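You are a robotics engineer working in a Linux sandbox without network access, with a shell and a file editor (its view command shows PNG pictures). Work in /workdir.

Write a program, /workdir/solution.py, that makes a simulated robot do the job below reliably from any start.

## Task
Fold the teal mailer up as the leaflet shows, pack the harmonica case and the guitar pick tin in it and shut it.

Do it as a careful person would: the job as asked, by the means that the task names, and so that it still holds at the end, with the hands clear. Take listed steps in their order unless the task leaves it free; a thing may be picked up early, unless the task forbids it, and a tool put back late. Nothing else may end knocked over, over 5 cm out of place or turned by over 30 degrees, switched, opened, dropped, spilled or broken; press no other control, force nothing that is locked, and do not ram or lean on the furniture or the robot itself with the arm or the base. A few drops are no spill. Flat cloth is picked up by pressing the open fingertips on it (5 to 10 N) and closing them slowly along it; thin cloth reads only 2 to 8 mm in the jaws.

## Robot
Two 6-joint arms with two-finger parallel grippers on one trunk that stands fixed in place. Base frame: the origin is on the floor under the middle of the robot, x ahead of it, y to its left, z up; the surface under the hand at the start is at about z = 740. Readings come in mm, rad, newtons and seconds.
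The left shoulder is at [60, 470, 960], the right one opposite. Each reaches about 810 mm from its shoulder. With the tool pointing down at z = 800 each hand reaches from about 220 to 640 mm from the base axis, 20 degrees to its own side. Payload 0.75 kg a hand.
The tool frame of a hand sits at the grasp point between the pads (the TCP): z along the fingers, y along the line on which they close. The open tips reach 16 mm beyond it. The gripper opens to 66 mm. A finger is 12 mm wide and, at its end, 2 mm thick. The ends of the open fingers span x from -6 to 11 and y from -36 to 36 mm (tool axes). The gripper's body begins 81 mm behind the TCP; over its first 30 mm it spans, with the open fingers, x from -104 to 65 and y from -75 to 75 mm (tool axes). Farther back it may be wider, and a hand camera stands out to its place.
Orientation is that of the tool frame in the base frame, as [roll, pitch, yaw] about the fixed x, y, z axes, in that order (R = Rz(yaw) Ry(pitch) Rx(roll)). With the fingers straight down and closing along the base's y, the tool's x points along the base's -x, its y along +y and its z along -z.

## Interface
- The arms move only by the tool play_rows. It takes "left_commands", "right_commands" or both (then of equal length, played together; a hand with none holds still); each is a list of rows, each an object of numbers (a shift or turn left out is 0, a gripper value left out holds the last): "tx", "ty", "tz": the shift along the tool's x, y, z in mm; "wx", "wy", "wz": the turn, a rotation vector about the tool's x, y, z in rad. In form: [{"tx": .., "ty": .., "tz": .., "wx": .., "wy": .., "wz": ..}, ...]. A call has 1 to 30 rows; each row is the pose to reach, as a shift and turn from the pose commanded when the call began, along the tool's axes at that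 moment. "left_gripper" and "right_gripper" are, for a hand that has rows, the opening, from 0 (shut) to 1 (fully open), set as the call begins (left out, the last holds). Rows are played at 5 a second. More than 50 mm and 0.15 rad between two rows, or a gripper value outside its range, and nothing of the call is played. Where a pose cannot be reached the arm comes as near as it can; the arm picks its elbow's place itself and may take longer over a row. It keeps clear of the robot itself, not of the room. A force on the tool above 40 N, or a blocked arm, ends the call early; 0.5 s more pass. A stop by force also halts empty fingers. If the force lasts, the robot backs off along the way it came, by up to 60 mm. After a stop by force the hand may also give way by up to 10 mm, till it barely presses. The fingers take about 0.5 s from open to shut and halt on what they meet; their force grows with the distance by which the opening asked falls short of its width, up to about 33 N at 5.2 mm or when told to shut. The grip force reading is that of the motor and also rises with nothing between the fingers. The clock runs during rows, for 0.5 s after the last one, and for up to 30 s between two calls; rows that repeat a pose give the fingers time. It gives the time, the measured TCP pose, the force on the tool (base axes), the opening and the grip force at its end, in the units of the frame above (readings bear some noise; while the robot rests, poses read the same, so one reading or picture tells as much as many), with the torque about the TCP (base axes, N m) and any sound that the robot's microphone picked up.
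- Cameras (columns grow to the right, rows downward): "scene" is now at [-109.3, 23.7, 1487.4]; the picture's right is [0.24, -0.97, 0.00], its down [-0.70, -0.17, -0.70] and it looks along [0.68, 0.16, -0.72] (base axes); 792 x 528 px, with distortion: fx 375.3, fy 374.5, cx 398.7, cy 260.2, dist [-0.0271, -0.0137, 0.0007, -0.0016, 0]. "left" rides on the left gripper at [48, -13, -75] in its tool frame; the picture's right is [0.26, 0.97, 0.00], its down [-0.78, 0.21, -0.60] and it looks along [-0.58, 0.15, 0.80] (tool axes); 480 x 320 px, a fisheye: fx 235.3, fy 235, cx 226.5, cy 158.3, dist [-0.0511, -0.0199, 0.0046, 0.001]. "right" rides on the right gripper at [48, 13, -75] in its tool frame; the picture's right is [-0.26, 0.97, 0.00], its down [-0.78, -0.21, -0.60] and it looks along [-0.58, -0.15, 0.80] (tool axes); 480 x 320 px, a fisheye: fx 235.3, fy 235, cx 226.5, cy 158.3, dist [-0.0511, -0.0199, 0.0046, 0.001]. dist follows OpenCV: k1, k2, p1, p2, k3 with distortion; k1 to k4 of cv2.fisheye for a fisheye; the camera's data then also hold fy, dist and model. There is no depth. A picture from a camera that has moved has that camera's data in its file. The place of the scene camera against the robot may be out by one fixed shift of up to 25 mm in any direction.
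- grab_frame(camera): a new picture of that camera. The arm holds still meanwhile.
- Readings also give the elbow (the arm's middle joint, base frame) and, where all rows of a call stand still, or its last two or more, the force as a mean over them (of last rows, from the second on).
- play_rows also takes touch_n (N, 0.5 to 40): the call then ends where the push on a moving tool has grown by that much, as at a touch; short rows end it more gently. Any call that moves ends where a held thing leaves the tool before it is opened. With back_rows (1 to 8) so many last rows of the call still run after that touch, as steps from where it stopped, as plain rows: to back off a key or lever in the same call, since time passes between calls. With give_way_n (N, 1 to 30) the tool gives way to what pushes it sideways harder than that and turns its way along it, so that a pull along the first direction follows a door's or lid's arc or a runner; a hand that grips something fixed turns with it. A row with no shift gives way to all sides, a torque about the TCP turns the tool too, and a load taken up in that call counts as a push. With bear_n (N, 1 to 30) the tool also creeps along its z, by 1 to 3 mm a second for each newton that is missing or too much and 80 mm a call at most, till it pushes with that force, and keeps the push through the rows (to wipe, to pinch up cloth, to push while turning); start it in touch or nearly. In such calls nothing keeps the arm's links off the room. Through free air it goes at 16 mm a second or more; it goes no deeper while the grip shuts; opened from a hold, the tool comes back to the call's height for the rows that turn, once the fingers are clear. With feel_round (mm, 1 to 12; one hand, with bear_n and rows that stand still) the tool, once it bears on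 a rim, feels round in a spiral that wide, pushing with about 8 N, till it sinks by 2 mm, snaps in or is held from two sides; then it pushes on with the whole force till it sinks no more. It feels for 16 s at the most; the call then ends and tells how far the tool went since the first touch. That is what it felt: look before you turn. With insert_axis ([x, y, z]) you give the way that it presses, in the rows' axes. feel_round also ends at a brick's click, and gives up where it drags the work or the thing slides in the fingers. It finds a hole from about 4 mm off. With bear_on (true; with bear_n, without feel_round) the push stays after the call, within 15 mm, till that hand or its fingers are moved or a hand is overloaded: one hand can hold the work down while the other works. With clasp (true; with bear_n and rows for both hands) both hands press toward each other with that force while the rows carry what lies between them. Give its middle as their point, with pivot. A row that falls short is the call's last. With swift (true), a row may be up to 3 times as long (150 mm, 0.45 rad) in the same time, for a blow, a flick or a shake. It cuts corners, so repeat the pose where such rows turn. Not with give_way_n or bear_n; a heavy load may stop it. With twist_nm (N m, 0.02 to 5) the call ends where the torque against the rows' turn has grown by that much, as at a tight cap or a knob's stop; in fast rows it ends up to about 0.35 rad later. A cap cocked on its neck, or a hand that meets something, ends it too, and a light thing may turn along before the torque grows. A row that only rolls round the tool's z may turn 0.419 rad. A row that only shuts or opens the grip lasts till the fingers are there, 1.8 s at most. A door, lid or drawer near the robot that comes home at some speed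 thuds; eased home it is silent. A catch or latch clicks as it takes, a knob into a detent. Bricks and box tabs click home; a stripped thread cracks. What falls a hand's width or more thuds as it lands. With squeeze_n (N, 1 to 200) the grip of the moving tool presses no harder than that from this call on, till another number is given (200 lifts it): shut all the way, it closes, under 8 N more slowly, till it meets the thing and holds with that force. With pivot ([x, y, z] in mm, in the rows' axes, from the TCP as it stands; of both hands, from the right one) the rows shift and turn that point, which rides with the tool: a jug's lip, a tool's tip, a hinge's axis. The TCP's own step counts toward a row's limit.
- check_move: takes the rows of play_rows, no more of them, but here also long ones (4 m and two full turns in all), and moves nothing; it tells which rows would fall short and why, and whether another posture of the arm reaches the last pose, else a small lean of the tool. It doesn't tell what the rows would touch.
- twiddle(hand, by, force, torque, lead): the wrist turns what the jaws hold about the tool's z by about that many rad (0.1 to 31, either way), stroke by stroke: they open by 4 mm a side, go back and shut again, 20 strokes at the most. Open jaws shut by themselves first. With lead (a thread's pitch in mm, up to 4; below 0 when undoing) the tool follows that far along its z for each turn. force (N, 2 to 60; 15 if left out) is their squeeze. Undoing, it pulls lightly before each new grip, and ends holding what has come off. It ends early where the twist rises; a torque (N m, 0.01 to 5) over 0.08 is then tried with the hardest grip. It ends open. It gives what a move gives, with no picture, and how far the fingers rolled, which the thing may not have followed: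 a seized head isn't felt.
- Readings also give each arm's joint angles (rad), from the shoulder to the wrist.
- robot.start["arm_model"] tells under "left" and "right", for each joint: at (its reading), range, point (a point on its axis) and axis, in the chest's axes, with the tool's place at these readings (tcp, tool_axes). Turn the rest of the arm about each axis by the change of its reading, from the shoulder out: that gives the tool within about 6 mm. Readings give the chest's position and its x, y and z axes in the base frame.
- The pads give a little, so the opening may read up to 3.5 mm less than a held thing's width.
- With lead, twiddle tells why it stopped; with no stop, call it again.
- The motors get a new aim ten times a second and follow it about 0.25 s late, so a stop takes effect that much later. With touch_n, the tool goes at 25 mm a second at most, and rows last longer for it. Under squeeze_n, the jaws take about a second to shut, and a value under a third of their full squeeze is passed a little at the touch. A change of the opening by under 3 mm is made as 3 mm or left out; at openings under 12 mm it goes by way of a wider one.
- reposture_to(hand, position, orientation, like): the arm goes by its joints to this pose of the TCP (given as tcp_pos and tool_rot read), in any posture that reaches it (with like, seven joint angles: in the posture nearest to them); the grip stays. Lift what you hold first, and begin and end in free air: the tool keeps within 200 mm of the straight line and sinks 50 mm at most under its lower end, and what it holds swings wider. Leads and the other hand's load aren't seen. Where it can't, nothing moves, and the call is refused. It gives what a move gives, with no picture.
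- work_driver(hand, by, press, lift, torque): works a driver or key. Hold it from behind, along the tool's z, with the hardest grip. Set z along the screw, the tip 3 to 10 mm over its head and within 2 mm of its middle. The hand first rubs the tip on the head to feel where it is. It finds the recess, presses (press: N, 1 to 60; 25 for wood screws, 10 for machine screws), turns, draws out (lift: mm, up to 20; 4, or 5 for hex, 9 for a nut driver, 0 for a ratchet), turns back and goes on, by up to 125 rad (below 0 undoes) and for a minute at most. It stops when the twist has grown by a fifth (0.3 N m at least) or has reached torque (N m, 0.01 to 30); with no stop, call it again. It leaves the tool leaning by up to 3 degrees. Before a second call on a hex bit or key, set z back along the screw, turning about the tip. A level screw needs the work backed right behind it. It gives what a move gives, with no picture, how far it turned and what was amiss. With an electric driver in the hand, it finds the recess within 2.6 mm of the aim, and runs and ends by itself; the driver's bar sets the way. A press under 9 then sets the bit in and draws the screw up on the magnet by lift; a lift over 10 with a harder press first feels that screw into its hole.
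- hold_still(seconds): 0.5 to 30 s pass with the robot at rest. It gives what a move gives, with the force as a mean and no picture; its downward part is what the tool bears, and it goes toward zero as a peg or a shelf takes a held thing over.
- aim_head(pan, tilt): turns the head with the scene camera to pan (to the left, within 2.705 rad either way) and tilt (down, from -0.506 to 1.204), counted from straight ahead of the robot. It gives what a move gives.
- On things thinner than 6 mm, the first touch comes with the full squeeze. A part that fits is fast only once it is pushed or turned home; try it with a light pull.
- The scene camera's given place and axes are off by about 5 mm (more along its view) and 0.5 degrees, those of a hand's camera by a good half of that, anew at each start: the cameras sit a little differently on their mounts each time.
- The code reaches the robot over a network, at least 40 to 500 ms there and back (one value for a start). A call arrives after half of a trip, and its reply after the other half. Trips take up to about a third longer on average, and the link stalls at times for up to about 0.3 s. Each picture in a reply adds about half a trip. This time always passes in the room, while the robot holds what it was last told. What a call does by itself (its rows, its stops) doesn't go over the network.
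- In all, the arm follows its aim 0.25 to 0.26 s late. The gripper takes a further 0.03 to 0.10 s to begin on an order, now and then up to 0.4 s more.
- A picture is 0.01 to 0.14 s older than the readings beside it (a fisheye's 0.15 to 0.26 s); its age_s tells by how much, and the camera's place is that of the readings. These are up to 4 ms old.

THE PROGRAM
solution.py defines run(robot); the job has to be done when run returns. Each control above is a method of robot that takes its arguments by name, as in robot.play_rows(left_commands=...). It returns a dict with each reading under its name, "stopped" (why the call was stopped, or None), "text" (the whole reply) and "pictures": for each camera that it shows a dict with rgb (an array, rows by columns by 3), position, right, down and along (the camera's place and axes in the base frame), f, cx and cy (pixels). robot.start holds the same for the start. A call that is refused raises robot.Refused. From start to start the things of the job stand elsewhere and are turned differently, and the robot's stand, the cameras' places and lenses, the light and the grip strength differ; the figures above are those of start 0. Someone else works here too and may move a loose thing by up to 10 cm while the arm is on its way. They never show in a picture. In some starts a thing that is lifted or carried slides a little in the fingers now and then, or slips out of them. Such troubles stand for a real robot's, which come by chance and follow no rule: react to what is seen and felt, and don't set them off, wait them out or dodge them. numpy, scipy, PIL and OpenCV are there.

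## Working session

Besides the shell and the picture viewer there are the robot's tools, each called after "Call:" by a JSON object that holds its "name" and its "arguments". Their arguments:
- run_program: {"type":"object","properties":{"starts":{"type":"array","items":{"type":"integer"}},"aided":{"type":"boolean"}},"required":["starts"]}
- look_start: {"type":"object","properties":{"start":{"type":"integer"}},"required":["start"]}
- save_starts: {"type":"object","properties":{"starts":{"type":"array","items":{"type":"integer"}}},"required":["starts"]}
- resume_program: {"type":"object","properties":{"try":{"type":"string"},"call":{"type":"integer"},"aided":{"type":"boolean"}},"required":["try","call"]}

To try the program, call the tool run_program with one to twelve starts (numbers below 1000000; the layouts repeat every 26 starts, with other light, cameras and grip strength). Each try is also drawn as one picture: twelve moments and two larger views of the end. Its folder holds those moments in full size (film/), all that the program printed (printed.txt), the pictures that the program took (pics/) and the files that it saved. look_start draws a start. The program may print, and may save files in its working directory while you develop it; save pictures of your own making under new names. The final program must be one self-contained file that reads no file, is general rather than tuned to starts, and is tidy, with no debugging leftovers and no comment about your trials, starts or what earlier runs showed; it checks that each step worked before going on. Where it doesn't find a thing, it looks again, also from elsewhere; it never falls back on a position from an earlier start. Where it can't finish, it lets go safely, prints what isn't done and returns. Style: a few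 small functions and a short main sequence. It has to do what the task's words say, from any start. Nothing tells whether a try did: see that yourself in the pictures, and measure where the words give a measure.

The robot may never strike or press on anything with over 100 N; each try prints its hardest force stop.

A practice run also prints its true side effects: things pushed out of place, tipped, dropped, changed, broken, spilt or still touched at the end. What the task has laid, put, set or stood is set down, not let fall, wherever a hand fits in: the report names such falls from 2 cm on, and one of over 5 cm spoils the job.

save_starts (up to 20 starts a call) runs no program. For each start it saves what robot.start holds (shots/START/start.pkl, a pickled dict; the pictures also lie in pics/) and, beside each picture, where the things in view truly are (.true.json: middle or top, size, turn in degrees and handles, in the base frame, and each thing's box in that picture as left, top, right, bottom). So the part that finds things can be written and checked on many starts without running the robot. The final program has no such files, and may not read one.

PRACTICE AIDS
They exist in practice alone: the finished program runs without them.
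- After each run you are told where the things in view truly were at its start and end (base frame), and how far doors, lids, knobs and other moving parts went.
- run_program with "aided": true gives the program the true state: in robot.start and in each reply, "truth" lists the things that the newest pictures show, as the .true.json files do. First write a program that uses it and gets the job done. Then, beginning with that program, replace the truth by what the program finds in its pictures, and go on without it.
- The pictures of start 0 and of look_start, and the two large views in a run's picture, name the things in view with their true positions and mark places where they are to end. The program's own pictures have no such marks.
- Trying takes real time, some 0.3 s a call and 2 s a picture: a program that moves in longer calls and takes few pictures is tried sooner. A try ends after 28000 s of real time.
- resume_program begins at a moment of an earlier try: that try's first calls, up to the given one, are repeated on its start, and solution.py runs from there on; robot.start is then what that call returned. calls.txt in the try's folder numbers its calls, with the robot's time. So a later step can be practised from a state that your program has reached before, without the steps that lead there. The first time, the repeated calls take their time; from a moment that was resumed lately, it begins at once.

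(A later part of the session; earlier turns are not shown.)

```bash
cd /workdir && cat f/e_steps.py
```

```text
# ---------------------------------------------------------------- getting ready

WORK_X = 412  # where the mailer is folded: within reach, and clear of the robot's base plate
PLATE_X = 185
PARKING = np.array([335, 425])
SURVEY = [(340, 240, 90, 30, 30, -80), (340, 90, 130, -10, -20, -120), (420, 50, 110, -40, -10, 10),
          (350, 30, 190, 30, 70, 80), (380, 300, 160, -20, 50, 120)]


def survey(job):
    """Look at the flat blank from several sides, to learn its place and the errors of arms and cameras."""
    job.robot.aim_head(pan=0.0, tilt=0.95)
    job.both.home()
    before, shots = search_mailer(job.view("scene"), {}, 0), []
    for name, hand in job.hands.items():
        for T in [spot(s[:3], lean(*s[3:])) for s in SURVEY] + [HOME]:
            hand.swing(T, ROOM)
            shots.append((name, hand.arm.joints, job.view(name)))
    scene = job.view("scene")
    place = search_mailer(scene, {}, 0)
    if (np.abs(place - before) > [7, 7, 0.05]).any():
        raise Mishap("the mailer has moved")
    place, offsets, errors = fit_robot(scene, shots, place)
    scene.place = moved(scene.place, errors["scene"])
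    if support([scene], place, {}) @ [1, -3] < 80:
        raise Mishap("no flat mailer is seen")
    job.place, job.camera_errors = place, errors
    for name, arm in job.arms.items():
        arm.offsets = offsets[name]
    job.wait(0.5)
    job.both.relax()


def locate(hand, item):
    """The item's place, as the head sees it, or else a hand from above its side of the table."""
    job = hand.job
    place = find_item(job.view("scene"), item)
    for seeker in (hand, job.hands[OTHER[hand.name]]):
        for T in (spot([300, 380, 170], lean(20, 0, -20)), spot([370, 300, 170], lean(0, 0, -20))):
            if place is None:
                seeker.swing(T, ROOM)
                place = find_item(job.view(seeker.name), item)
                seeker.home()
    if place is None:
        raise Mishap(f"the {item} isn't seen")
    return place


def grasp_pose(arm, place, height):
    """The most upright grasp across the item that is in reach and keeps the hand's body off the base plate."""
    body = [(18, 75, -85), (18, -75, -85), (-27, 75, -85), (-27, -75, -85), (60, 0, -80), (-104, 0, -110)]
    grasps = []
    for spin in (0, 180):
        for tilt in range(-40, 41, 10):
            T = on_table(*place) @ spot([0, 0, height], lean(tilt, 0, spin))
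            q = inverse(arm.s, T, EASY_WRIST)
            if q is not None and inverse(arm.s, raised(T, 110), q) is not None:
                crowding = max(0, PLATE_X + 45 - apply(T, body)[:, 0].min())
                grasps.append((abs(tilt) + 2 * crowding + 5 * abs(q[5] + 0.5), T))
    if not grasps:
        raise Mishap(f"the {arm.name} hand can't reach the item")
    return min(grasps, key=lambda grasp: grasp[0])[1]


def pick(hand, item):
    """Take hold of the item where it lies. Gives the tool's pose in the item's frame."""
    job, arm, (_, width, height) = hand.job, hand.arm, ITEMS[item][1]
    place = locate(hand, item)
    hand.grip(66)
    for _ in range(3):
        job.swing(arm, raised(grasp_pose(arm, place, height - 11), 70))
        guess, place = place, find_item(job.view(hand.name), item)
        if place is None:
            hand.home()
            place = locate(hand, item)
        if np.linalg.norm((place - guess)[:2]) < 15:
            break
    T = grasp_pose(arm, place, height - 11)
    if (np.abs(twist(arm.aim, raised(T, 70))) > [20] * 3 + [0.3] * 3).any():
        job.swing(arm, raised(T, 70))
    job.go({arm: [raised(T, 22)]})
    job.go({arm: [T]}, step=10)
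    hand.grip(0, squeeze=20)
    if abs(arm.width - width) > 5:
        raise Mishap(f"the {item} isn't in the fingers")
    job.carrier, job.picked_at, held = hand.name, T, inv(on_table(*place)) @ arm.tool
    return pose(p=[0, -apply(held, TIP)[1], 0]) @ held


def park(hand, item):
    """Carry the item, just above the table, to where the hands won't sweep."""
    job, arm = hand.job, hand.arm
    if np.linalg.norm(locate(hand, item)[:2] - PARKING * [1, arm.s]) < 40:
        return
    pick(hand, item)
    start = arm.aim
    end = pose(p=[*(PARKING * [1, arm.s] - apply(start, TIP)[:2]), 0]) @ start
    job.go({arm: [raised(start, 16), raised(end, 16)]}, step=15)
    job.go({arm: [raised(end, 2)]}, step=5)
    hand.release(20)
    job.go({arm: [raised(end, 90)]})
    hand.home()
    if np.linalg.norm(locate(hand, item)[:2] - PARKING * [1, arm.s]) > 40:
        raise Mishap(f"the {item} isn't where it was put")


def slide(job, goal, spots, stance=(12, -25), press=5):
    """Press on the mailer with both hands, each at the handiest of these spots, and slide it to the goal (x, y, yaw)."""
    def over(arm, place, height=0):
        x, y, z = apply(on_table(*place), contacts[arm])
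        R = lean(np.interp(x, [300, 400], [8, -14]), *stance)
        return arm.mirror @ spot([x, arm.s * y, z + height], R) @ arm.mirror

    job.let_go()
    contacts = {arm: min(([u, arm.s * v, z] for u, v, z in spots), key=lambda p: abs(apply(job.frame, p)[0] - 360) + 0.6 * abs(p[0]))
                for arm in job.arms.values()}
    job.both.grip(0)
    for arm in contacts:
        job.swing(arm, over(arm, job.place, 60))
    job.go({arm: [over(arm, job.place, 9)] for arm in contacts})
    job.go({arm: [over(arm, job.place, -1)] for arm in contacts}, step=4)
    job.both.relax()
    contacts = {arm: apply(inv(job.frame) @ arm.tool, TIP) for arm in contacts}
    job.both.stay([0, 0, -press], wait=press // 2)
    path = np.linspace(job.place, goal, 3 + int(np.linalg.norm((goal - job.place) * [1, 1, 200]) / 10))
    tips = {arm: np.array([apply(on_table(*place), point) for place in path]) for arm, point in contacts.items()}
    job.play({arm: [over(arm, place) for place in path] for arm in contacts},
             {arm: 2 * unit(np.diff(tips[arm], axis=0, prepend=tips[arm][:1])) - [0, 0, 5] for arm in contacts})
    job.place = goal
    job.both.insist()
    job.both.stay(wait=1)
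    job.both.back_off(60)
    job.both.home()
    job.look()


def square(job, x=WORK_X, slack=1.0):
    """Have the mailer lie straight, this far ahead."""
    for _ in range(4):
        if (np.abs(job.place - [x, 0, 0]) < slack * np.array([11, 25, 0.07])).all():
            return
        flat_ears = [(u, 108, 3) for u, wall in ((-85, "front"), (85, "back")) if job.angles[wall] < 10]
        slide(job, np.array([x, 0.0, 0.0]), [(0, 125, 3), *flat_ears])
    raise Mishap("the mailer doesn't slide")


# ---------------------------------------------------------------- folding
# A crease that is held bent for some seconds keeps about this share of the bend, so walls are bent well past upright.

KEPT = 0.575


def spring(panel, angle, rest):
    """The moment (N mm) that holds a crease at this angle."""
    _, (du, _), _, outline = PANELS[panel]
    return 0.042 * np.ptp(outline, axis=0)[abs(du)] * max(0, angle - max(rest, 0.52 * angle - 2))


def bend(hand, panel, start, peak, point, tool, across=0, yielding=lambda angle: {}):
    """Push a panel round its crease to the peak angle, hold it there and ease it back.

    At each angle, the fingertip bears on the panel at point(angle), the tool is turned as tool(angle),
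    and other creases give way as yielding(angle).
    """
    _, (du, dv), crease, _ = PANELS[hand.named(panel)]

    def sweep(angles, rest):
        frames = [hand.panel(panel, {panel: a, **yielding(a)}) for a in angles]
        hand.follow([spot(apply(M, point(a)), tool(a), across) for a, M in zip(angles, frames)],
                    [M[:3, 2] * spring(hand.named(panel), a, rest) / (np.dot(point(a), [du, abs(dv), 0]) - crease)
                     for a, M in zip(angles, frames)])

    sweep(steps(start, peak), hand.angle(panel))
    rest = hand.job.angles[hand.named(panel)] = max(hand.angle(panel), KEPT * peak)
    hand.job.wait(5)
    sweep(steps(peak, rest - 14), rest)


def flick(hand, panel, edge, creases, peak, force):
    """Lift a flat panel's free edge by friction: bear on it with a fingertip and follow its arc."""
    def frame(angle):
        return hand.panel(panel, {**dict.fromkeys(NAMES[1:], 0), **dict.fromkeys(creases, angle / len(creases))})

    def at(angle, out=0, z=0):
        return spot(apply(frame(angle), edge + [0, out, z]) + found, lean(0, 8), 33)

    found, angles = 0, [1, 3, 7, *steps(7, peak, 8)]
    hand.swing(at(0, 4, 45))
    hand.go(at(0, 4, 10), grip=66)
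    hand.go(at(0, 4, -0.7), step=4)
    hand.relax()
    found = (hand.tip(33) - edge) * [1, 0, 1]
    hand.go(at(0), push=[0, -force, -1], step=10, wait=2)
    hand.relax()
    found = hand.tip(33) - edge
    hand.follow([at(a) for a in angles], [-force * frame(a)[:3, 1] for a in angles])
    hand.go(at(peak, 15, 0.5), step=16)


def get_under(hand, panel, u, v, creases, peak, force):
    """Slip the outer fingertip under the flat panel whose edge is at (u, v)."""
    def at(out, z, tilt):
        return spot([u, v + out, z], lean(0, tilt), 33)

    for tries in range(3):
        if tries != 1 or sum(map(hand.angle, creases)) < 7:
            flick(hand, panel, np.array([u, v, 0]), creases, peak, force)
        hand.go(at(8, 22, 35), at(6, 8, 52))
        hand.go(at(6, 2.5, 54), step=4)
        hand.go(at(-20, 3, 58), push=[0, -1.5, 0.5], step=6)
        if hand.tip(33)[1] < v - 8:
            return
        hand.go(at(6, 3, 52), at(20, 25, 45), step=15)
        hand.job.look(hand.named(panel))
    raise Mishap(f"the finger doesn't get under the {hand.named(panel)}")


def raise_wall(hand, wall, peak):
    """Lift the front or back wall off the table by way of its ear, and pinch the ear straight again."""
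    def at(angle, width=66):
        M = hand.panel(wall, {wall: angle})
        point = [d * np.interp(angle, [4, 30], [100, 108]), np.interp(angle, [4, 20], [90, 72]), 0]
        swivel = -d * np.interp(angle, [10, 45], [0, 29 - 9 * d])
        return M @ spot(point, about("z", np.radians(swivel)) @ lean(0, np.interp(angle, [4, 40, 60, 80], [58, 86, 86, 96])), width / 2)

    def push(angle):
        return hand.panel(wall, {wall: angle})[:3, 2] * spring(wall, angle, 0) / 54

    job, d, ear = hand.job, PANELS[wall][1][0], hand.named(wall + " ear")
    get_under(hand, ear, 88 * d, 134, [ear], 36, 6)
    hand.go(at(4), push=[0, -1.5, 1], step=7)
    angles = steps(4, peak - 12)
    hand.follow(list(map(at, angles)), list(map(push, angles)))
    for width in (44, 22, 0):
        hand.go(at(peak - width / 6, width), push=0.8 * push(peak), step=15, grip=width)
    job.angles.update({wall: KEPT * peak, ear: 3})
    job.wait(3)
    hand.grip(66)
    hand.go(*map(at, steps(peak - 30, KEPT * peak - 12)), step=15)
    hand.back_off(75)
    hand.home()
    job.look(wall, ear)


def expect(job, panel, low, high):
    if not low <= job.angles[panel] <= high:
        raise Mishap(f"the {panel} stands at {job.angles[panel]:.0f} degrees")


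def fold_back(job):
    """Lift the back wall, then bend it over by the lid, which stays upright and so ends leaning back."""
    def pinch(back, lid, v=66):
        M = hand.panel("lid", {"back": back, "lid": lid})
        return M @ spot([174, v, MID], about("z", -0.24) @ lean(0, np.interp(back, [35, 62], [72, 90])))

    def drive(backs, lids, back_rest, lid_rest):
        hand.follow(list(map(pinch, backs, lids)),
                    [hand.panel("back", {"back": a})[:3, 2] * (spring("back", a, back_rest) + spring("lid", -b, -lid_rest)) / 65
                     for a, b in zip(backs, lids)])

    hand = job.hands["left"]
    if job.angles["back"] < 30:
        square(job, np.clip(free_depth(job.view("scene")) - 300, 322, WORK_X))
        crowded = job.place[0] < 365
        job.hold("right", [-22 if crowded else 0, 20, 3], lean(-3, 15, -45) if crowded else lean(-20, 15, 0))
        raise_wall(hand, "back", 82)
        expect(job, "back", 30, 95)
    square(job, WORK_X - 4, slack=1.1)
    job.hold("right", [-25, 20, 3], lean(-31, 22, 25))
    back, lid = job.angles["back"], job.angles["lid"]
    hand.swing(pinch(back, lid, 165))
    hand.go(pinch(back, lid), pinch(max(back, 62), lid), step=15, grip=66)
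    hand.grip(0)
    if not 1 < hand.arm.width < 7:
        raise Mishap("the lid isn't in the fingers")
    backs = np.r_[steps(max(back, 62), 150), steps(150, 161, 2.5)]
    drive(backs, np.minimum(lid, 75 - backs), back, lid)
    job.angles.update({"back": 89, "lid": -47, "left back ear": -43, "right back ear": -43})
    job.wait(8)
    backs = steps(161, 94)
    drive(backs, np.interp(backs, [94, 161], [-48, -86]), 94, -48)
    hand.grip(40)
    hand.back_off(100)
    hand.home()
    job.look("left back ear", "right back ear")
    expect(job, "back", 84, 100)


def fold_front(job):
    """Lift the front wall, then bend it over with the shut fingers."""
    def point(angle):
        return [-110, 41, np.interp(angle, [45, 80], [-6, 0])]

    def tool(angle):
        return lean(*(np.interp(angle, [40, 140], ends) for ends in ((-18, -43), (11, 25), (-17, -29))))

    hand = job.hands["left"]
    square(job, slack=1.3)
    if job.angles["front"] < 30:
        job.hold("right", [0, 25, 3], lean(-8, 14, 10))
        raise_wall(hand, "front", 92)
        expect(job, "front", 30, 95)
    job.hold("right", [31, 45, 3], lean(-18, 2), push=[-2, 0, -16])
    start = job.angles["front"] - 12
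    T = spot(apply(hand.panel("front", {"front": start}), point(start + 12)), tool(start + 12))
    hand.swing(backed(T, 70))
    hand.go(T, step=20, grip=0)
    bend(hand, "front", start, 147, point, tool)
    job.angles.update({"left front ear": -37, "right front ear": -37})
    hand.back_off(70)
    hand.home()
    job.look("left front ear", "right front ear")
    expect(job, "front", 82, 100)


def fold_ear(hand, wall):
    """Sweep an ear round with one finger and crimp it flat against its wall, which the other finger backs."""
    def at(out, inward, width, rise=5, roll=12 * (wall == "back")):
        R = about("y", np.radians(roll)) @ about("z", -0.47 * d) @ lean(0, 90, 90 - 90 * d)
        return M @ spot([d * (75 + rise), 85 + out, MID + inward], R, -d * width / 2)

    def push(angle):
        return M[:3, :3] @ [0, -sind(angle), cosd(angle)] * spring(ear, angle, start) / 50

    job, ear, d = hand.job, hand.named(wall + " ear"), PANELS[wall][1][0]
    if job.angles[ear] >= 85:
        return
    square(job, slack=1.5)
    steady(hand)
    M, start = hand.panel(wall), job.angles[ear]
    behind = 48 * sind(min(start, 0)) - 20
    hand.swing(at(85, behind, 0, 25))
    hand.go(at(26, behind, 0, 4), step=20, grip=0)
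    hand.go(at(28, behind / 2 - 10, 0, 2), at(33, -20, 0, 0), push=0.7 * push(0), step=10)
    hand.grip(50)
    angles = steps(8, 80, 9)
    hand.follow([at(38 * cosd(a), 38 * sind(a), 50, min(7, a / 5)) for a in angles], [push(a) + [0, 0, 1.5] for a in angles])
    hand.insist()
    hand.go(at(-10, 40, 50), push=push(100), step=7)
    hand.grip(36, squeeze=15)
    hand.go(at(-20, 35, 36), at(-30, 36, 36), push=push(135) * [0.3, 0.6, 0], step=7)
    for width in (26, 16):
        hand.go(at(-30, width - 2, width), step=9, grip=width)
    hand.go(at(-29, 5, 6, roll=0), step=9, wait=12, grip=0)
    job.angles[ear] = 100
    for width in (14, 22, 30, 38):
        hand.go(at(-29, width + 1, width), step=9, grip=width)
    hand.go(at(-15, 41, 40), at(20, 41, 40), at(70, 41, 40, 25), step=12)
    hand.home()
    job.look(ear)
    expect(job, ear, 85, 120)


def steady(hand):
    """Have the other hand hold the mailer down in the middle."""
    hand.job.hold(OTHER[hand.name], [0, 15, 3], lean(-14, 10, 6))


def raise_side(hand):
    """Lift a side's long flap off the table, so that it stays about half way up."""
    job = hand.job
    if hand.angle("outer") > 35:
        return
    steady(hand)
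    get_under(hand, "inner", 0, 224, ["top", "inner"], 68, 5)
    angles = steps(2, 90, 4)
    frames = [hand.panel("inner", {"outer": a, "top": 12 + a / 10, "inner": 12}) for a in angles]
    path = [spot(apply(M, [0, np.interp(a, [2, 30], [195, 168]), 0]), lean(0, np.interp(a, [0, 15, 90], [52, 60, 70])), 33)
            for a, M in zip(angles, frames)]
    hand.follow(path, [M[:3, 2] * spring("left outer", a, 0) / 80 for a, M in zip(angles, frames)])
    job.angles.update({hand.named("outer"): 50, hand.named("top"): 14, hand.named("inner"): 6})
    job.wait(3)
    hand.follow(path[:-16:-1], np.zeros(3))
    hand.back_off(70)
    hand.home()
    job.look(hand.named("outer"))
    expect(job, hand.named("outer"), 35, 80)


def fold_sides(job):
    """With both hands, stand the outer walls up, turn the inner walls in over the ears and click their tabs home."""
    def at(v, z, tilt, width):
        return spot([-8, v, z], lean(-8, tilt), width / 2)

    hands = job.both
    way_in = [at(200, 42, 65, 55), at(140, 42, 65, 55), at(98, 48, 60, 55), at(95, 48, 15, 55), at(95, 38, 15, 55)]
    job.let_go()
    job.look()
    hands.grip(55)
    hands.swing(at(225, 60, 65, 55))
    hands.go(way_in[0])
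    hands.go(*way_in[1:3], push=[0, -3, 0], step=12)
    hands.go(*way_in[3:], push=[0, -2, -4], step=8)
    hands.go(at(95, 38, 12, 32), push=[0, -2, -4], step=6, wait=1, grip=32)
    for _ in range(2):
        hands.go(at(93, 20, 8, 32), at(94, 6, 6, 32), push=[0, -2, -2], step=6, grip=32)
        hands.go(at(89, 14, 5, 10), step=6, wait=4, grip=0)
        for hand in job.hands.values():
            if hand.arm.width > 13:  # its tabs stick on the base: rock the inner finger up
                hand.go(at(89, 12, 14, 20), at(89, 14, 5, 10), step=2, wait=2)
        hands.grip(0, squeeze=16)
        hands.go(at(88, 8, 3, 10), push=[0, 0, -10], step=2, wait=14)
        hands.stay(wait=2)
        if job.clicks >= 4:
            break
    thickness = max(arm.width for arm in hands.arms)
    for name in SIDE:
        job.angles = with_side(job.angles, name, LOCKED)
    hands.grip(20)
    hands.go(at(95, 24, 8, 36), step=6, grip=36)
    hands.go(at(97, 48, 15, 55), step=8, grip=55)
    hands.go(*way_in[2::-1], step=15)
    hands.home()
    job.look()
    for name in SIDE:
        expect(job, name + " inner", 80, 100)
    if thickness > 11.5:
        raise Mishap("an inner wall is short of its slots")


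def seat_sides(job):
    """Press on the side walls' tops, so that the tabs sit fast, and draw the mailer a little nearer."""
    slide(job, np.array([WORK_X - 14, 0.0, 0.0]), [(0, 77, 68)], stance=(56, 0), press=16)


def drive_flap(hand, peak, rest):
    """Pinch the tuck flap from the side, bring lid and flap to the peak angles, and let them go at their rest angles."""
    def pinch(angles, v=55):
        return hand.panel("flap", dict(zip(("lid", "flap"), angles))) @ spot([266, v, MID], lean(0, 90, 180))

    job = hand.job
    start = job.angles["lid"], job.angles["flap"]
    hand.swing(pinch(start, 150))
    hand.grip(30)
    hand.go(pinch(start), step=20)
    hand.grip(0)
    if not 1 < hand.arm.width < 7:
        raise Mishap("the tuck flap isn't in the fingers")
    hand.go(*map(pinch, np.linspace(start, peak, 20)), step=15)
    hand.insist()
    job.angles["lid"], job.angles["flap"] = rest
    job.wait(4)
    hand.go(*map(pinch, np.linspace(peak, rest, 10)), step=15)
    hand.grip(22)
    hand.back_off(95)
    hand.home()
    job.look("lid", "flap")


def fold_flap(hand):
    steady(hand)
    lid = hand.angle("lid")
    drive_flap(hand, (lid - 15, 106), (lid, 56))
    expect(hand.job, "flap", 42, 75)


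def fold_wing(hand):
    """Bend a lid wing forward with the finger that is behind it."""
    def yielding(angle):
        return {"back": np.interp(angle, [0, 10], [back, 90]), "lid": lid + np.interp(angle, [0, 15, 40, 70, 102], [0, 8, 14, 13, 8])}

    steady(hand)
    R, back, lid = hand.panel("lid")[:3, :3] @ lean(0, 86), hand.angle("back"), hand.angle("lid")
    T = spot(apply(hand.panel("wing"), [166, 115, -14]), R, 33)
    hand.swing(backed(T, 50))
    hand.go(T, step=20)
    bend(hand, "wing", hand.angle("wing") - 10, 104, lambda angle: [166, 115, 0], lambda angle: R, 33, yielding)
    hand.back_off(70)
    hand.home()
    hand.job.look(hand.named("wing"))
    expect(hand.job, hand.named("wing"), 40, 80)


# ---------------------------------------------------------------- packing and shutting
# The items lie side by side. The tin goes in at the middle and is pushed to the front; the harmonica case
# goes in behind it, tilted to keep the fingers off the back wall. For each: (u, v) of its front edge, and the tilt.

BEDS = {"guitar pick tin": (-19, -32, -4), "harmonica case": (12.5, 15, -22)}


def look_inside(hand, item):
    """The u of the item's front and rear edges in the mailer and the v of its middle, or None."""
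    hand.swing(spot([-10, 35, 105], lean(-5, -8, -90)))
    hand.grip(66)
    return find_packed(hand.job.view(hand.name), item, hand.job.frame)


def find_inside(hand, item):
    extent = look_inside(hand, item)
    if extent is None:
        raise Mishap(f"the {item} isn't seen in the mailer")
    return extent


def put_in(hand, item):
    job, arm, (u, v, tilt), width = hand.job, hand.arm, BEDS[item], ITEMS[item][1][1]
    held = pick(hand, item)
    bed = pose(about("y", np.radians(tilt)), [u, v, 5]) @ pose(p=[width / 2, 0, 0])
    T = max((bed @ pose(about("z", yaw)) @ held for yaw in (np.pi / 2, -np.pi / 2)), key=lambda T: arm.s * T[1, 0])
    job.go({arm: [raised(arm.aim, 20), job.frame @ pose(p=[-30, 220 * arm.s, 22]) @ T]}, step=20)
    job.look()
    job.go({arm: [job.frame @ pose(p=by) @ T for by in ([-30, 200 * arm.s, 80], [-30, 0, 80], [tilt, 0, 70], [0, 0, 28])]}, step=20)
    job.go({arm: [job.frame @ T]}, step=7)
    hand.release()
    hand.back_off(90)


def pack(hand, item):
    hand.job.let_go()
    if look_inside(hand, item) is None:
        hand.home()
        put_in(hand, item)
        find_inside(hand, item)
    hand.home()
    hand.job.look()


def push_forward(hand, item):
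    """Push the item toward the front wall, leaving room for the tuck flap."""
    _, rear, v = find_inside(hand, item)
    end = rear + 5.5
    for _ in range(3):
        if rear > 3:
            end -= rear
            behind = spot([min(38, rear + 14), hand.arm.s * v, 12], lean(-18, 0, -90))
            ahead = spot([max(end, -3), hand.arm.s * v, 12], lean(-5, 0, -90))
            hand.grip(0)
            hand.go(raised(behind, 80), raised(behind, 25))
            hand.go(behind, ahead, step=5)
            hand.go(pose(p=[6, 0, 12]) @ ahead, pose(p=[-12, 0, 90]) @ ahead, step=19)
            _, rear, v = find_inside(hand, item)
    hand.home()
    hand.job.look()
    if rear > 6:
        raise Mishap(f"the {item} doesn't slide forward")


def raise_lid(hand):
    job, flap = hand.job, hand.angle("flap")
    job.hold(OTHER[hand.name], [-35, 80, 68], lean(-5, 58))
    drive_flap(hand, (26, flap + 12), (4, flap))
    job.let_go()
    expect(job, "lid", -15, 30)


def tuck_wings(job):
    """With one finger of each hand pressing a wing in and the other behind the lid, lower the lid until the wings are inside."""
    def at(lid, wing, width):
        point = apply(hands.panel("wing", {"lid": lid, "wing": wing}), [193, 108, 0])
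        return spot(point, hands.panel("lid", {"lid": lid})[:3, :3] @ lean(0, 115), -width / 2)

    def push(lid, wing):
        return (hands.panel("wing", {"lid": lid, "wing": wing})[:3, 2] * spring("left wing", wing, rest) / 31
                + hands.panel("lid", {"lid": lid})[:3, 2] * (1 + spring("lid", lid, start) / 148) * (lid > start))

    hands = job.both
    job.look()
    start, rest = job.angles["lid"], min(job.angles["left wing"], job.angles["right wing"], 68)
    hands.grip(52)
    hands.swing(backed(at(start, rest - 15, 52), 45))
    hands.go(at(start, rest - 15, 52), step=20)
    wings, lids = steps(rest - 15, 103, 7), steps(start, 56, 4)
    hands.follow([at(start, wing, 52) for wing in wings], [push(start, wing) for wing in wings])
    hands.go(at(start, 103, 36), push=push(start, 103), step=4, grip=36)
    hands.follow([at(lid, 103, 36) for lid in lids], [push(lid, 103) for lid in lids])
    job.angles.update({"lid": 50, "left wing": 88, "right wing": 88})
    job.wait(3)
    hands.go(backed(at(53, 88, 36), 8), step=5)
    hands.back_off(70)
    hands.home()
    job.look("lid", "left wing", "right wing")
    expect(job, "lid", 36, 62)
    for name in SIDE:
        expect(job, name + " wing", 78, 105)


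def tuck_flap(hand):
    """Push the flap in behind the front wall with one finger, then lower the lid with the other."""
    def at(lid, flap, width):
        point = apply(hand.panel("flap", {"lid": lid, "flap": flap}), [260, -50, 0])
        return spot(point, about("y", np.radians(-lid)) @ lean(0, 25, -90), -width / 2)

    def push(lid, flap):
        return (hand.panel("flap", {"lid": lid, "flap": flap})[:3, 2] * spring("flap", flap, rest) / 37
                + hand.panel("lid", {"lid": lid})[:3, 2] * 3.5 * (lid > start))

    job = hand.job
    job.hold(OTHER[hand.name], [-20, 83, 68], lean(-5, 58), push=[-3, 0, -17])
    start, rest = job.angles["lid"], job.angles["flap"]
    hand.grip(54)
    hand.swing(raised(backed(at(start, rest - 15, 54), 20), 25))
    hand.go(at(start, rest - 15, 54), step=20)
    flaps, lids = steps(rest - 15, 116, 7), steps(start, 65, 3)
    hand.follow([at(start, flap, 54) for flap in flaps], [push(start, flap) for flap in flaps])
    hand.insist(14)
    hand.go(at(start, 116, 36), push=hand.arm.push @ job.frame[:3, :3], step=5, grip=36)
    hand.follow([at(lid, 114, 36) for lid in lids], [push(lid, 116) for lid in lids])
    job.angles.update(lid=64, flap=105)
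    hand.go(at(65, 98, 40), step=5)
    hand.back_off(60)
    hand.home()
    job.let_go()
    job.look("lid", "flap")
    expect(job, "flap", 92, 115)


def press_lid(job):
    hand, R = job.hands["left"], lean(-15, 12, -25)
    angles = steps(job.angles["lid"] - 10, 90, 3)
    path = [spot(apply(hand.panel("lid", {"lid": a}), [207, 0, 0]), R) for a in angles]
    hand.swing(raised(path[0], 30))
    hand.follow(path, [[0, 0, -min(7, k)] for k in range(len(path))])
    hand.stay([0, 0, -17], wait=3)
    job.angles.update(lid=90, flap=90)
    job.wait(4)
    hand.stay(wait=1)
    hand.back_off(70)
    hand.home()
    job.look("lid")
    expect(job, "lid", 84, 100)
```

```bash
cd /workdir && cat f/d_arms.py f/g_main.py f/z_dev.py
```

```text
# ---------------------------------------------------------------- moving

JOINT_STIFFNESS = np.array([55, 290, 230, 60, 110, 20]) * 1e3  # N mm per rad


class Mishap(Exception):
    """A step didn't go as planned."""


def lean(ahead=0, outward=0, spin=0):
    """A tool pointing down, spun, and with its body leaning ahead and to its own side (degrees)."""
    return turn(np.radians([-outward, ahead, 0])) @ about("z", np.radians(spin)) @ np.diag([-1.0, 1, -1])


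def spot(point, R, across=0):
    """The tool pose with the fingertip that is `across` mm outward of the jaws' middle at this point."""
    return pose(R, point - R @ (TIP + [0, across, 0]))


HOME = spot([330, 225, 140], lean(-10, 45, -10))
ROOM = on_table(0, 0, 0)


class Arm:
    """Where one arm truly is, and the commands that bring its soft, sticky joints to an aim."""

    def __init__(self, name, reply):
        self.name, self.s = name, SIDE[name]
        self.mirror = np.diag([1, self.s, 1, 1])
        self.offsets, self.way, self.trim = np.zeros(6), np.zeros(6), np.zeros((2, 6))
        self.read(reply)
        self.reset()

    def read(self, reply):
        self.measured = pose(Rotation.from_euler("xyz", reply[self.name + "_tool_rot"]).as_matrix(),
                             reply[self.name + "_tcp_pos"])
        rounded = np.delete(reply[self.name + "_joint angles"], 2)
        exact = inverse(self.s, self.measured, rounded)
        self.joints = self.offsets + (rounded if exact is None or np.abs(exact - rounded).max() > 0.02 else exact)
        self.tool, self.width = forward(self.s, self.joints)[0], reply[self.name + "_width"]

    def relax(self):
        self.aim, self.planned = self.tool, self.joints

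    def halt(self):
        """After a stop, the robot holds the arm where it is, against its sag."""
        self.command = forward(self.s, self.joints - self.offsets - self.sag_and_friction(self.joints)[0])[0]

    def reset(self):
        self.relax()
        self.halt()
        self.push = np.zeros(3)

    def posture(self, T, near):
        q = inverse(self.s, T, near)
        if q is None:
            raise Mishap(f"the {self.name} hand can't reach {T[:3, 3].round()}")
        return q

    def sag_and_friction(self, q):
        """How far the arm's weight and the friction keep each joint from its command."""
        _, shoulder, elbow, wrist = forward(self.s, q)
        out = about("z", -self.s * q[0])[:, 0]
        load = -jacobian(self.s, q, [-20, 0, -100])[2]
        load[1:3] += np.array([0.3 * (elbow - shoulder) + 0.8 * (wrist - shoulder), 0.8 * (wrist - elbow)]) @ out
        return (load * [0, 19.5, 12, 40, 40, 0] * 1e-6 + self.trim[0],
                np.array([3.2, 3.5 + 0.012 * load[1], 6.5, 4.4, 4.2, 4.4]) * 1e-3 - self.trim[1])

    def command_for(self, T, push):
        """The next command on the way through T, ahead of it by the joints' sag, friction and the push (N)."""
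        q = self.posture(T, self.planned)
        sag, friction = self.sag_and_friction(q)
        turning = np.abs(q - self.planned) > np.array([1, 1, 1.5, 3, 2, 4]) * 1e-3
        self.way = np.where(turning, np.sign(q - self.planned), self.way)
        self.aim, self.push, self.planned = T, push, np.where(turning, q, self.planned)
        lead = self.way * friction - sag + push @ jacobian(self.s, q, TIP) / JOINT_STIFFNESS
        return forward(self.s, q - self.offsets + lead)[0]

    def learn(self):
        """Trim the commands by what a move through free air has left over."""
        error = np.clip(self.joints - self.planned, -0.005, 0.005)
        self.trim += 0.2 * np.array([error, error * self.way])
        self.planned = self.joints


class Hand:
    """One hand, or both as mirror images. Poses and pushes are in the mailer's frame, with v to the hand's own side."""

    def __init__(self, job, *arms):
        self.job, self.arms, self.arm, self.name = job, arms, arms[0], arms[0].name

    def named(self, panel):
        return panel if panel in PANELS else f"{self.name} {panel}"

    def angle(self, panel):
        return self.job.angles[self.named(panel)]

    def panel(self, panel, changes=()):
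        """A panel's frame, as last seen but for these changed crease angles."""
        angles = {**self.job.angles, **{self.named(name): changes[name] for name in changes}}
        return self.arm.mirror @ folded(angles)[self.named(panel)] @ self.arm.mirror

    def to_base(self, arm, T, frame=None):
        return (self.job.frame if frame is None else frame) @ arm.mirror @ T @ arm.mirror

    def tip(self, across=0):
        return apply(self.arm.mirror @ inv(self.job.frame) @ self.arm.tool @ self.arm.mirror, TIP + [0, across, 0])

    def pushes(self, push):
        return {arm: push @ (self.job.frame @ arm.mirror)[:3, :3].T for arm in self.arms}

    def swing(self, goal, frame=None):
        """Go there by the joints, through free air."""
        for arm in self.arms:
            self.job.swing(arm, self.to_base(arm, goal, frame))

    def home(self):
        self.swing(HOME, ROOM)
        if min(arm.width for arm in self.arms) < 60:
            self.grip(66)

    def go(self, *goals, push=(0, 0, 0), **options):
        """Go through the goals on straight lines, while the push changes evenly to this one."""
        self.job.go({arm: [self.to_base(arm, T) for T in goals] for arm in self.arms}, self.pushes(push), **options)

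    def follow(self, path, pushes):
        self.job.play({arm: [self.to_base(arm, T) for T in path] for arm in self.arms}, self.pushes(pushes))

    def stay(self, push=(0, 0, 0), **options):
        self.job.go({arm: [arm.aim] for arm in self.arms}, self.pushes(push), step=5, **options)

    def relax(self):
        """Take the place where the hand has come to rest as its aim."""
        for arm in self.arms:
            arm.relax()

    def insist(self, limit=8):
        """Push harder, up to the limit (N), while a fingertip lags behind its aim."""
        for _ in range(3):
            pushes = {}
            for arm in self.arms:
                lag, J = apply(arm.aim, TIP) - apply(arm.tool, TIP), jacobian(arm.s, arm.joints, TIP)
                push = arm.push + 0.8 * np.linalg.solve(J / JOINT_STIFFNESS @ J.T, lag)
                if np.linalg.norm(lag) > 3:
                    pushes[arm] = push * min(1, limit / np.linalg.norm(push))
            if pushes:
                self.job.go({arm: [arm.aim] for arm in pushes}, pushes, step=5, wait=1)

    def grip(self, width, squeeze=200):
        self.job.send({arm: [arm.command] for arm in self.arms}, width, squeeze_n=squeeze)

    def release(self, by=8):
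        self.job.carrier = None
        self.grip(min(66, self.arm.width + by))

    def back_off(self, distance):
        self.job.go({arm: [backed(arm.aim, distance)] for arm in self.arms})


class Job:
    """The robot, and what is known of the mailer."""

    def __init__(self, robot):
        self.robot = robot
        self.arms = {name: Arm(name, robot.start) for name in SIDE}
        self.hands = {name: Hand(self, arm) for name, arm in self.arms.items()}
        self.both = Hand(self, *self.arms.values())
        self.camera_errors = dict.fromkeys(["scene", *SIDE], np.zeros(6))
        self.place, self.angles = np.zeros(3), dict.fromkeys(NAMES[1:], 0.0)
        self.holder = self.held_at = self.carrier = self.picked_at = None
        self.clicks = 0

    @property
    def frame(self):
        return on_table(*self.place)

    def take(self, reply, may_stop=False):
        self.clicks += str(reply.get("heard")).count("click")
        for arm in self.arms.values():
            arm.read(reply)
        if reply["stopped"] and not may_stop:
            for arm in self.arms.values():
                arm.reset()
            raise Mishap(reply["stopped"])

    def send(self, commands, grip=None, **options):
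        """Play the commands. The robot stops when a panel slides out of the fingers; then go on from there."""
        commands = subdivided([arm.command for arm in commands], commands, (45, 0.14))
        count, played = max(map(len, commands.values())), 30
        for arm, poses in commands.items():
            options[arm.name + "_commands"] = [dict(zip(("tx", "ty", "tz", "wx", "wy", "wz"), twist(arm.command, T).tolist()))
                                               for T in poses[:played]]
            if grip is not None:
                options[arm.name + "_gripper"] = grip / 66
        reply = self.robot.play_rows(**options)
        for arm, poses in commands.items():
            arm.command = poses[:played][-1]
        slid_out = not self.carrier and "left the tool" in str(reply["stopped"])
        self.take(reply, slid_out)
        if slid_out:
            played = min([count - 1, *map(int, re.findall(r"row (\d+)", reply["stopped"]))])
            for arm in self.arms.values():
                commands.setdefault(arm, [arm.command] * count)
                arm.halt()
        if played < count:
            self.send({arm: poses[played:] for arm, poses in commands.items()})

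    def play(self, paths, pushes, grip=None):
        """Play each arm's path, a pose to a row, with a push for each row or one for all."""
        self.send({arm: list(map(arm.command_for, path, np.broadcast_to(pushes[arm], (len(path), 3))))
                   for arm, path in paths.items()}, grip)

    def go(self, goals, pushes=None, step=30, wait=0, grip=None):
        """Move the arms through their goals at `step` mm a row; long steps are for free air."""
        paths = subdivided([arm.aim for arm in goals], goals, (step, 0.1))
        paths = {arm: path + path[-1:] * wait for arm, path in paths.items()}
        self.play(paths, {arm: np.linspace(arm.push, pushes[arm] if pushes else 0, len(path) + 1)[1:]
                          for arm, path in paths.items()}, grip)
        if step >= 20:
            for arm in goals:
                arm.learn()

    def swing(self, arm, goal):
        """Reposture to the goal; where that is refused, to a pose above it, and go down from there."""
        if np.abs(goal - arm.aim).max() < 1e-6:
            return
        aim = arm.aim
        for lift in (0, 40, 90):
            q = arm.posture(raised(goal, lift), EASY_WRIST)
            arm.way, arm.planned = np.sign(q - arm.joints), q
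            T = arm.command_for(raised(goal, lift), np.zeros(3))
            try:
                reply = self.robot.reposture_to(hand=arm.name, position=T[:3, 3].tolist(), like=np.insert(q, 2, 0).tolist(),
                                                orientation=Rotation.from_matrix(T[:3, :3]).as_euler("xyz").tolist())
            except self.robot.Refused:
                arm.aim, arm.planned = aim, arm.joints
                continue
            arm.command = T
            self.take(reply)
            arm.planned = arm.joints
            return self.go({arm: [goal]}) if lift else None
        raise Mishap(f"the {arm.name} arm finds no way to {goal[:3, 3].round()}")

    def wait(self, seconds):
        self.take(self.robot.hold_still(seconds=seconds))

    def view(self, camera):
        view = View(self.robot.grab_frame(camera=camera)["pictures"][camera])
        if camera in SIDE:
            view.place = self.arms[camera].tool @ inv(self.arms[camera].measured) @ view.place
        view.place = moved(view.place, self.camera_errors[camera])
        return view

    def look(self, *doubtful):
        """See where the mailer is and how it is folded; the doubtful creases may be at any angle."""
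        views = [self.view(camera) for camera in self.camera_errors if camera != self.holder]
        for lost in (False, True):
            place = search_mailer(views[0], self.angles, self.place[2]) if lost else self.place
            place, angles = track_mailer(views, place, self.angles, doubtful)
            confirmed, contradicted = support(views, place, angles)
            if confirmed > 30 + 2 * contradicted:
                self.place, self.angles = place, angles
                return
        raise Mishap("the mailer isn't seen as expected")

    def safe_height(self, name):
        """The height above the mailer from which this hand clears its side on the way home."""
        return 190 if self.angles[name + " outer"] > 20 and self.angles[name + " inner"] < 60 else 110

    def hold(self, name, point, R, push=(0, 0, -16)):
        """Press the mailer down at this point with a hand's shut fingers, and keep it so."""
        if self.holder == name and np.allclose(point, self.held_at):
            return
        self.let_go()
        hand, before, T = self.hands[name], self.place, spot(point, R)
        hand.grip(0)
        hand.swing(backed(T, self.safe_height(name) - point[2]))
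        hand.go(raised(T, 9))
        hand.go(raised(T, -1), step=5)
        hand.relax()
        hand.stay(push, wait=2)
        self.holder, self.held_at = name, point
        self.look()
        if (np.abs(self.place - before) > [15, 15, 0.12]).any():
            raise Mishap("the mailer has moved")

    def let_go(self):
        if self.holder:
            hand, self.holder = self.hands[self.holder], None
            hand.stay(wait=1)
            hand.back_off(self.safe_height(hand.name) - self.held_at[2])
            hand.home()

    def withdraw(self):
        """Put back what is carried, let go of everything and bring the hands home."""
        if self.carrier and self.arms[self.carrier].width > 15:
            arm = self.arms[self.carrier]
            self.go({arm: [raised(arm.aim, max(0, TABLE + 115 - arm.aim[2, 3])), raised(self.picked_at, 85), raised(self.picked_at, 2)]},
                    step=15)
        for name, hand in self.hands.items():
            if name != self.holder and np.abs(hand.arm.tool - hand.to_base(hand.arm, HOME, ROOM)).max() > 25:
                hand.relax()
                hand.release()
                hand.back_off(90)
            if name != self.holder:
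                hand.home()
        self.let_go()


# ---------------------------------------------------------------- the job

def attempt(job, name, step, *arguments):
    """Do a step, up to three times; after a mishap, withdraw and look at the mailer anew."""
    for tries in range(3):
        try:
            if tries:
                job.withdraw()
            if tries and step is not survey:
                job.look(*NAMES[1:])
            step(*arguments)
            return True
        except (Mishap, job.robot.Refused) as mishap:
            print(f"{name}: {mishap}")
    return False


def run(robot):
    job = Job(robot)
    left, right = job.hands.values()
    plan = [("find the mailer", survey, job),
            ("move the harmonica case aside", park, left, "harmonica case"),
            ("move the pick tin aside", park, right, "guitar pick tin"),
            ("fold the back wall", fold_back, job),
            ("fold the front wall", fold_front, job),
            *[(f"fold the {hand.name} {wall} ear", fold_ear, hand, wall) for hand in (left, right) for wall in ("back", "front")],
            ("raise the right side", raise_side, right),
            ("raise the left side", raise_side, left),
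            ("fold the side walls", fold_sides, job),
            ("seat the side walls", seat_sides, job),
            ("fold the tuck flap", fold_flap, left),
            ("fold the left wing", fold_wing, left),
            ("fold the right wing", fold_wing, right),
            ("pack the pick tin", pack, right, "guitar pick tin"),
            ("push the pick tin forward", push_forward, right, "guitar pick tin"),
            ("pack the harmonica case", pack, left, "harmonica case"),
            ("raise the lid", raise_lid, left),
            ("tuck the wings in", tuck_wings, job),
            ("tuck the flap in", tuck_flap, left),
            ("press the lid shut", press_lid, job)]
    while plan and attempt(job, *plan[0]):
        plan.pop(0)
    attempt(job, "let go", job.withdraw)
    print("Not done: " + ", ".join(step[0] for step in plan) if plan else "The mailer is packed and shut.")

# ======== development only
import pickle, traceback
np.set_printoptions(suppress=True,linewidth=220,precision=1)
TN={'back':'back wall','front':'front wall','lid':'lid','flap':'tuck flap'}
for _h in SIDE: TN.update({_h+' outer':_h+' outer wall',_h+' top':_h+' wall top',_h+' inner':_h+' inner wall',_h+' wing':_h+' lid wing',_h+' front ear':_h+' front ear',_h+' back ear':_h+' back ear'})
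LOG=[];DEV=dict(step='',job=None,truth=None,t=0)
class Stop(BaseException): pass
def snap(job): return dict(t=DEV['t'],step=DEV['step'],place=job.place.copy(),angles=dict(job.angles),arms={n:dict(tool=a.tool,aim=a.aim,push=a.push,width=a.width,joints=a.joints,offsets=a.offsets,measured=a.measured) for n,a in job.arms.items()})
class Proxy:
    def __init__(s,r): s.r=r
    def __getattr__(s,k):
        f=getattr(s.r,k)
        if k in('start','Refused'): return f
        def g(**a):
            try: r=f(**a)
            except s.r.Refused as e: LOG.append(dict(kind='note',text='REFUSED %s %s'%(k,e),t=DEV['t']));raise
            DEV['t']=r.get('time_s',DEV['t'])
            if k=='grab_frame':
                DEV['truth']=r.get('truth');DEV['n']=DEV.get('n',0)+1
                LOG.append(dict(snap(DEV['job']),kind='pic',cam=a['camera'],data=dict(r['pictures'][a['camera']],rgb=cv2.imencode('.png',r['pictures'][a['camera']]['rgb'])[1]),truth=r.get('truth'),err=DEV['job'].camera_errors[a['camera']]))
            return r
        return g
def wrap(o,name):
    def deco(f):
        old=getattr(o,name);setattr(o,name,lambda *a,**k:f(old,*a,**k))
    return deco
@wrap(Job,'take')
def _(old,job,reply,*a):
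    try: old(job,reply,*a)
    finally:
        st=[f for f in traceback.extract_stack() if f.filename==__file__ and f.name in globals() and f.name not in('run','attempt','_')]
        LOG.append(dict(snap(job),kind='move',where='%s:%d'%(st[-1].name,st[-1].lineno-globals()[st[-1].name].__code__.co_firstlineno) if st else '',reply={k:v for k,v in reply.items() if k not in('pictures','truth')}))
        if DEV['step'].startswith(TRACE): job.robot.grab_frame(camera='scene')
@wrap(Job,'look')
def _(old,job,*d):
    before=snap(job);ok=False
    try: old(job,*d);ok=True
    finally: LOG.append(dict(snap(job),kind='look',before=before,doubt=d,ok=ok,holder=job.holder))
@wrap(Job,'__init__')
def _(old,job,robot): old(job,robot);DEV['job']=job
_attempt=attempt;_run=run
def attempt(job,name,step,*a):
    global RESUME
    if RESUME:
        if not name.startswith(RESUME['step']): return True
        job.place=np.array(RESUME['place']);job.angles=RESUME['angles'];job.camera_errors={k:np.array(v) for k,v in RESUME['err'].items()}
        for n,arm in job.arms.items(): arm.offsets=np.array(RESUME['offsets'][n])
        DEV['step']='resume';job.wait(.5);job.both.relax();RESUME=None
        for h in job.hands.values():
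            if h.tip()[2]<100: h.back_off(100)
            h.home()
        job.look()
    DEV['step']=name
    def once(*a):
        try: step(*a)
        except Exception as e:
            LOG.append(dict(kind='note',text='MISHAP %s: %r'%(name,e),t=DEV['t']));DEV['bad']=DEV.get('bad',0)+1
            if DEV['bad']>MISHAPS: job.robot.grab_frame(camera='scene');raise Stop
            raise
    ok=_attempt(job,name,step if step is survey else once,*a)
    if name.startswith(LAST): EXTRA(job);raise Stop
    return ok
def run(robot):
    try: _run(Proxy(robot))
    except Stop: pass
    except Exception: LOG.append(dict(kind='note',text=traceback.format_exc(),t=DEV['t']));print(traceback.format_exc()[-600:])
    finally: pickle.dump(LOG,open('log.pkl','wb'))
RESUME=None;TRACE=('-',);LAST='-';MISHAPS=5;EXTRA=lambda job:0
__file__=run.__code__.co_filename
```

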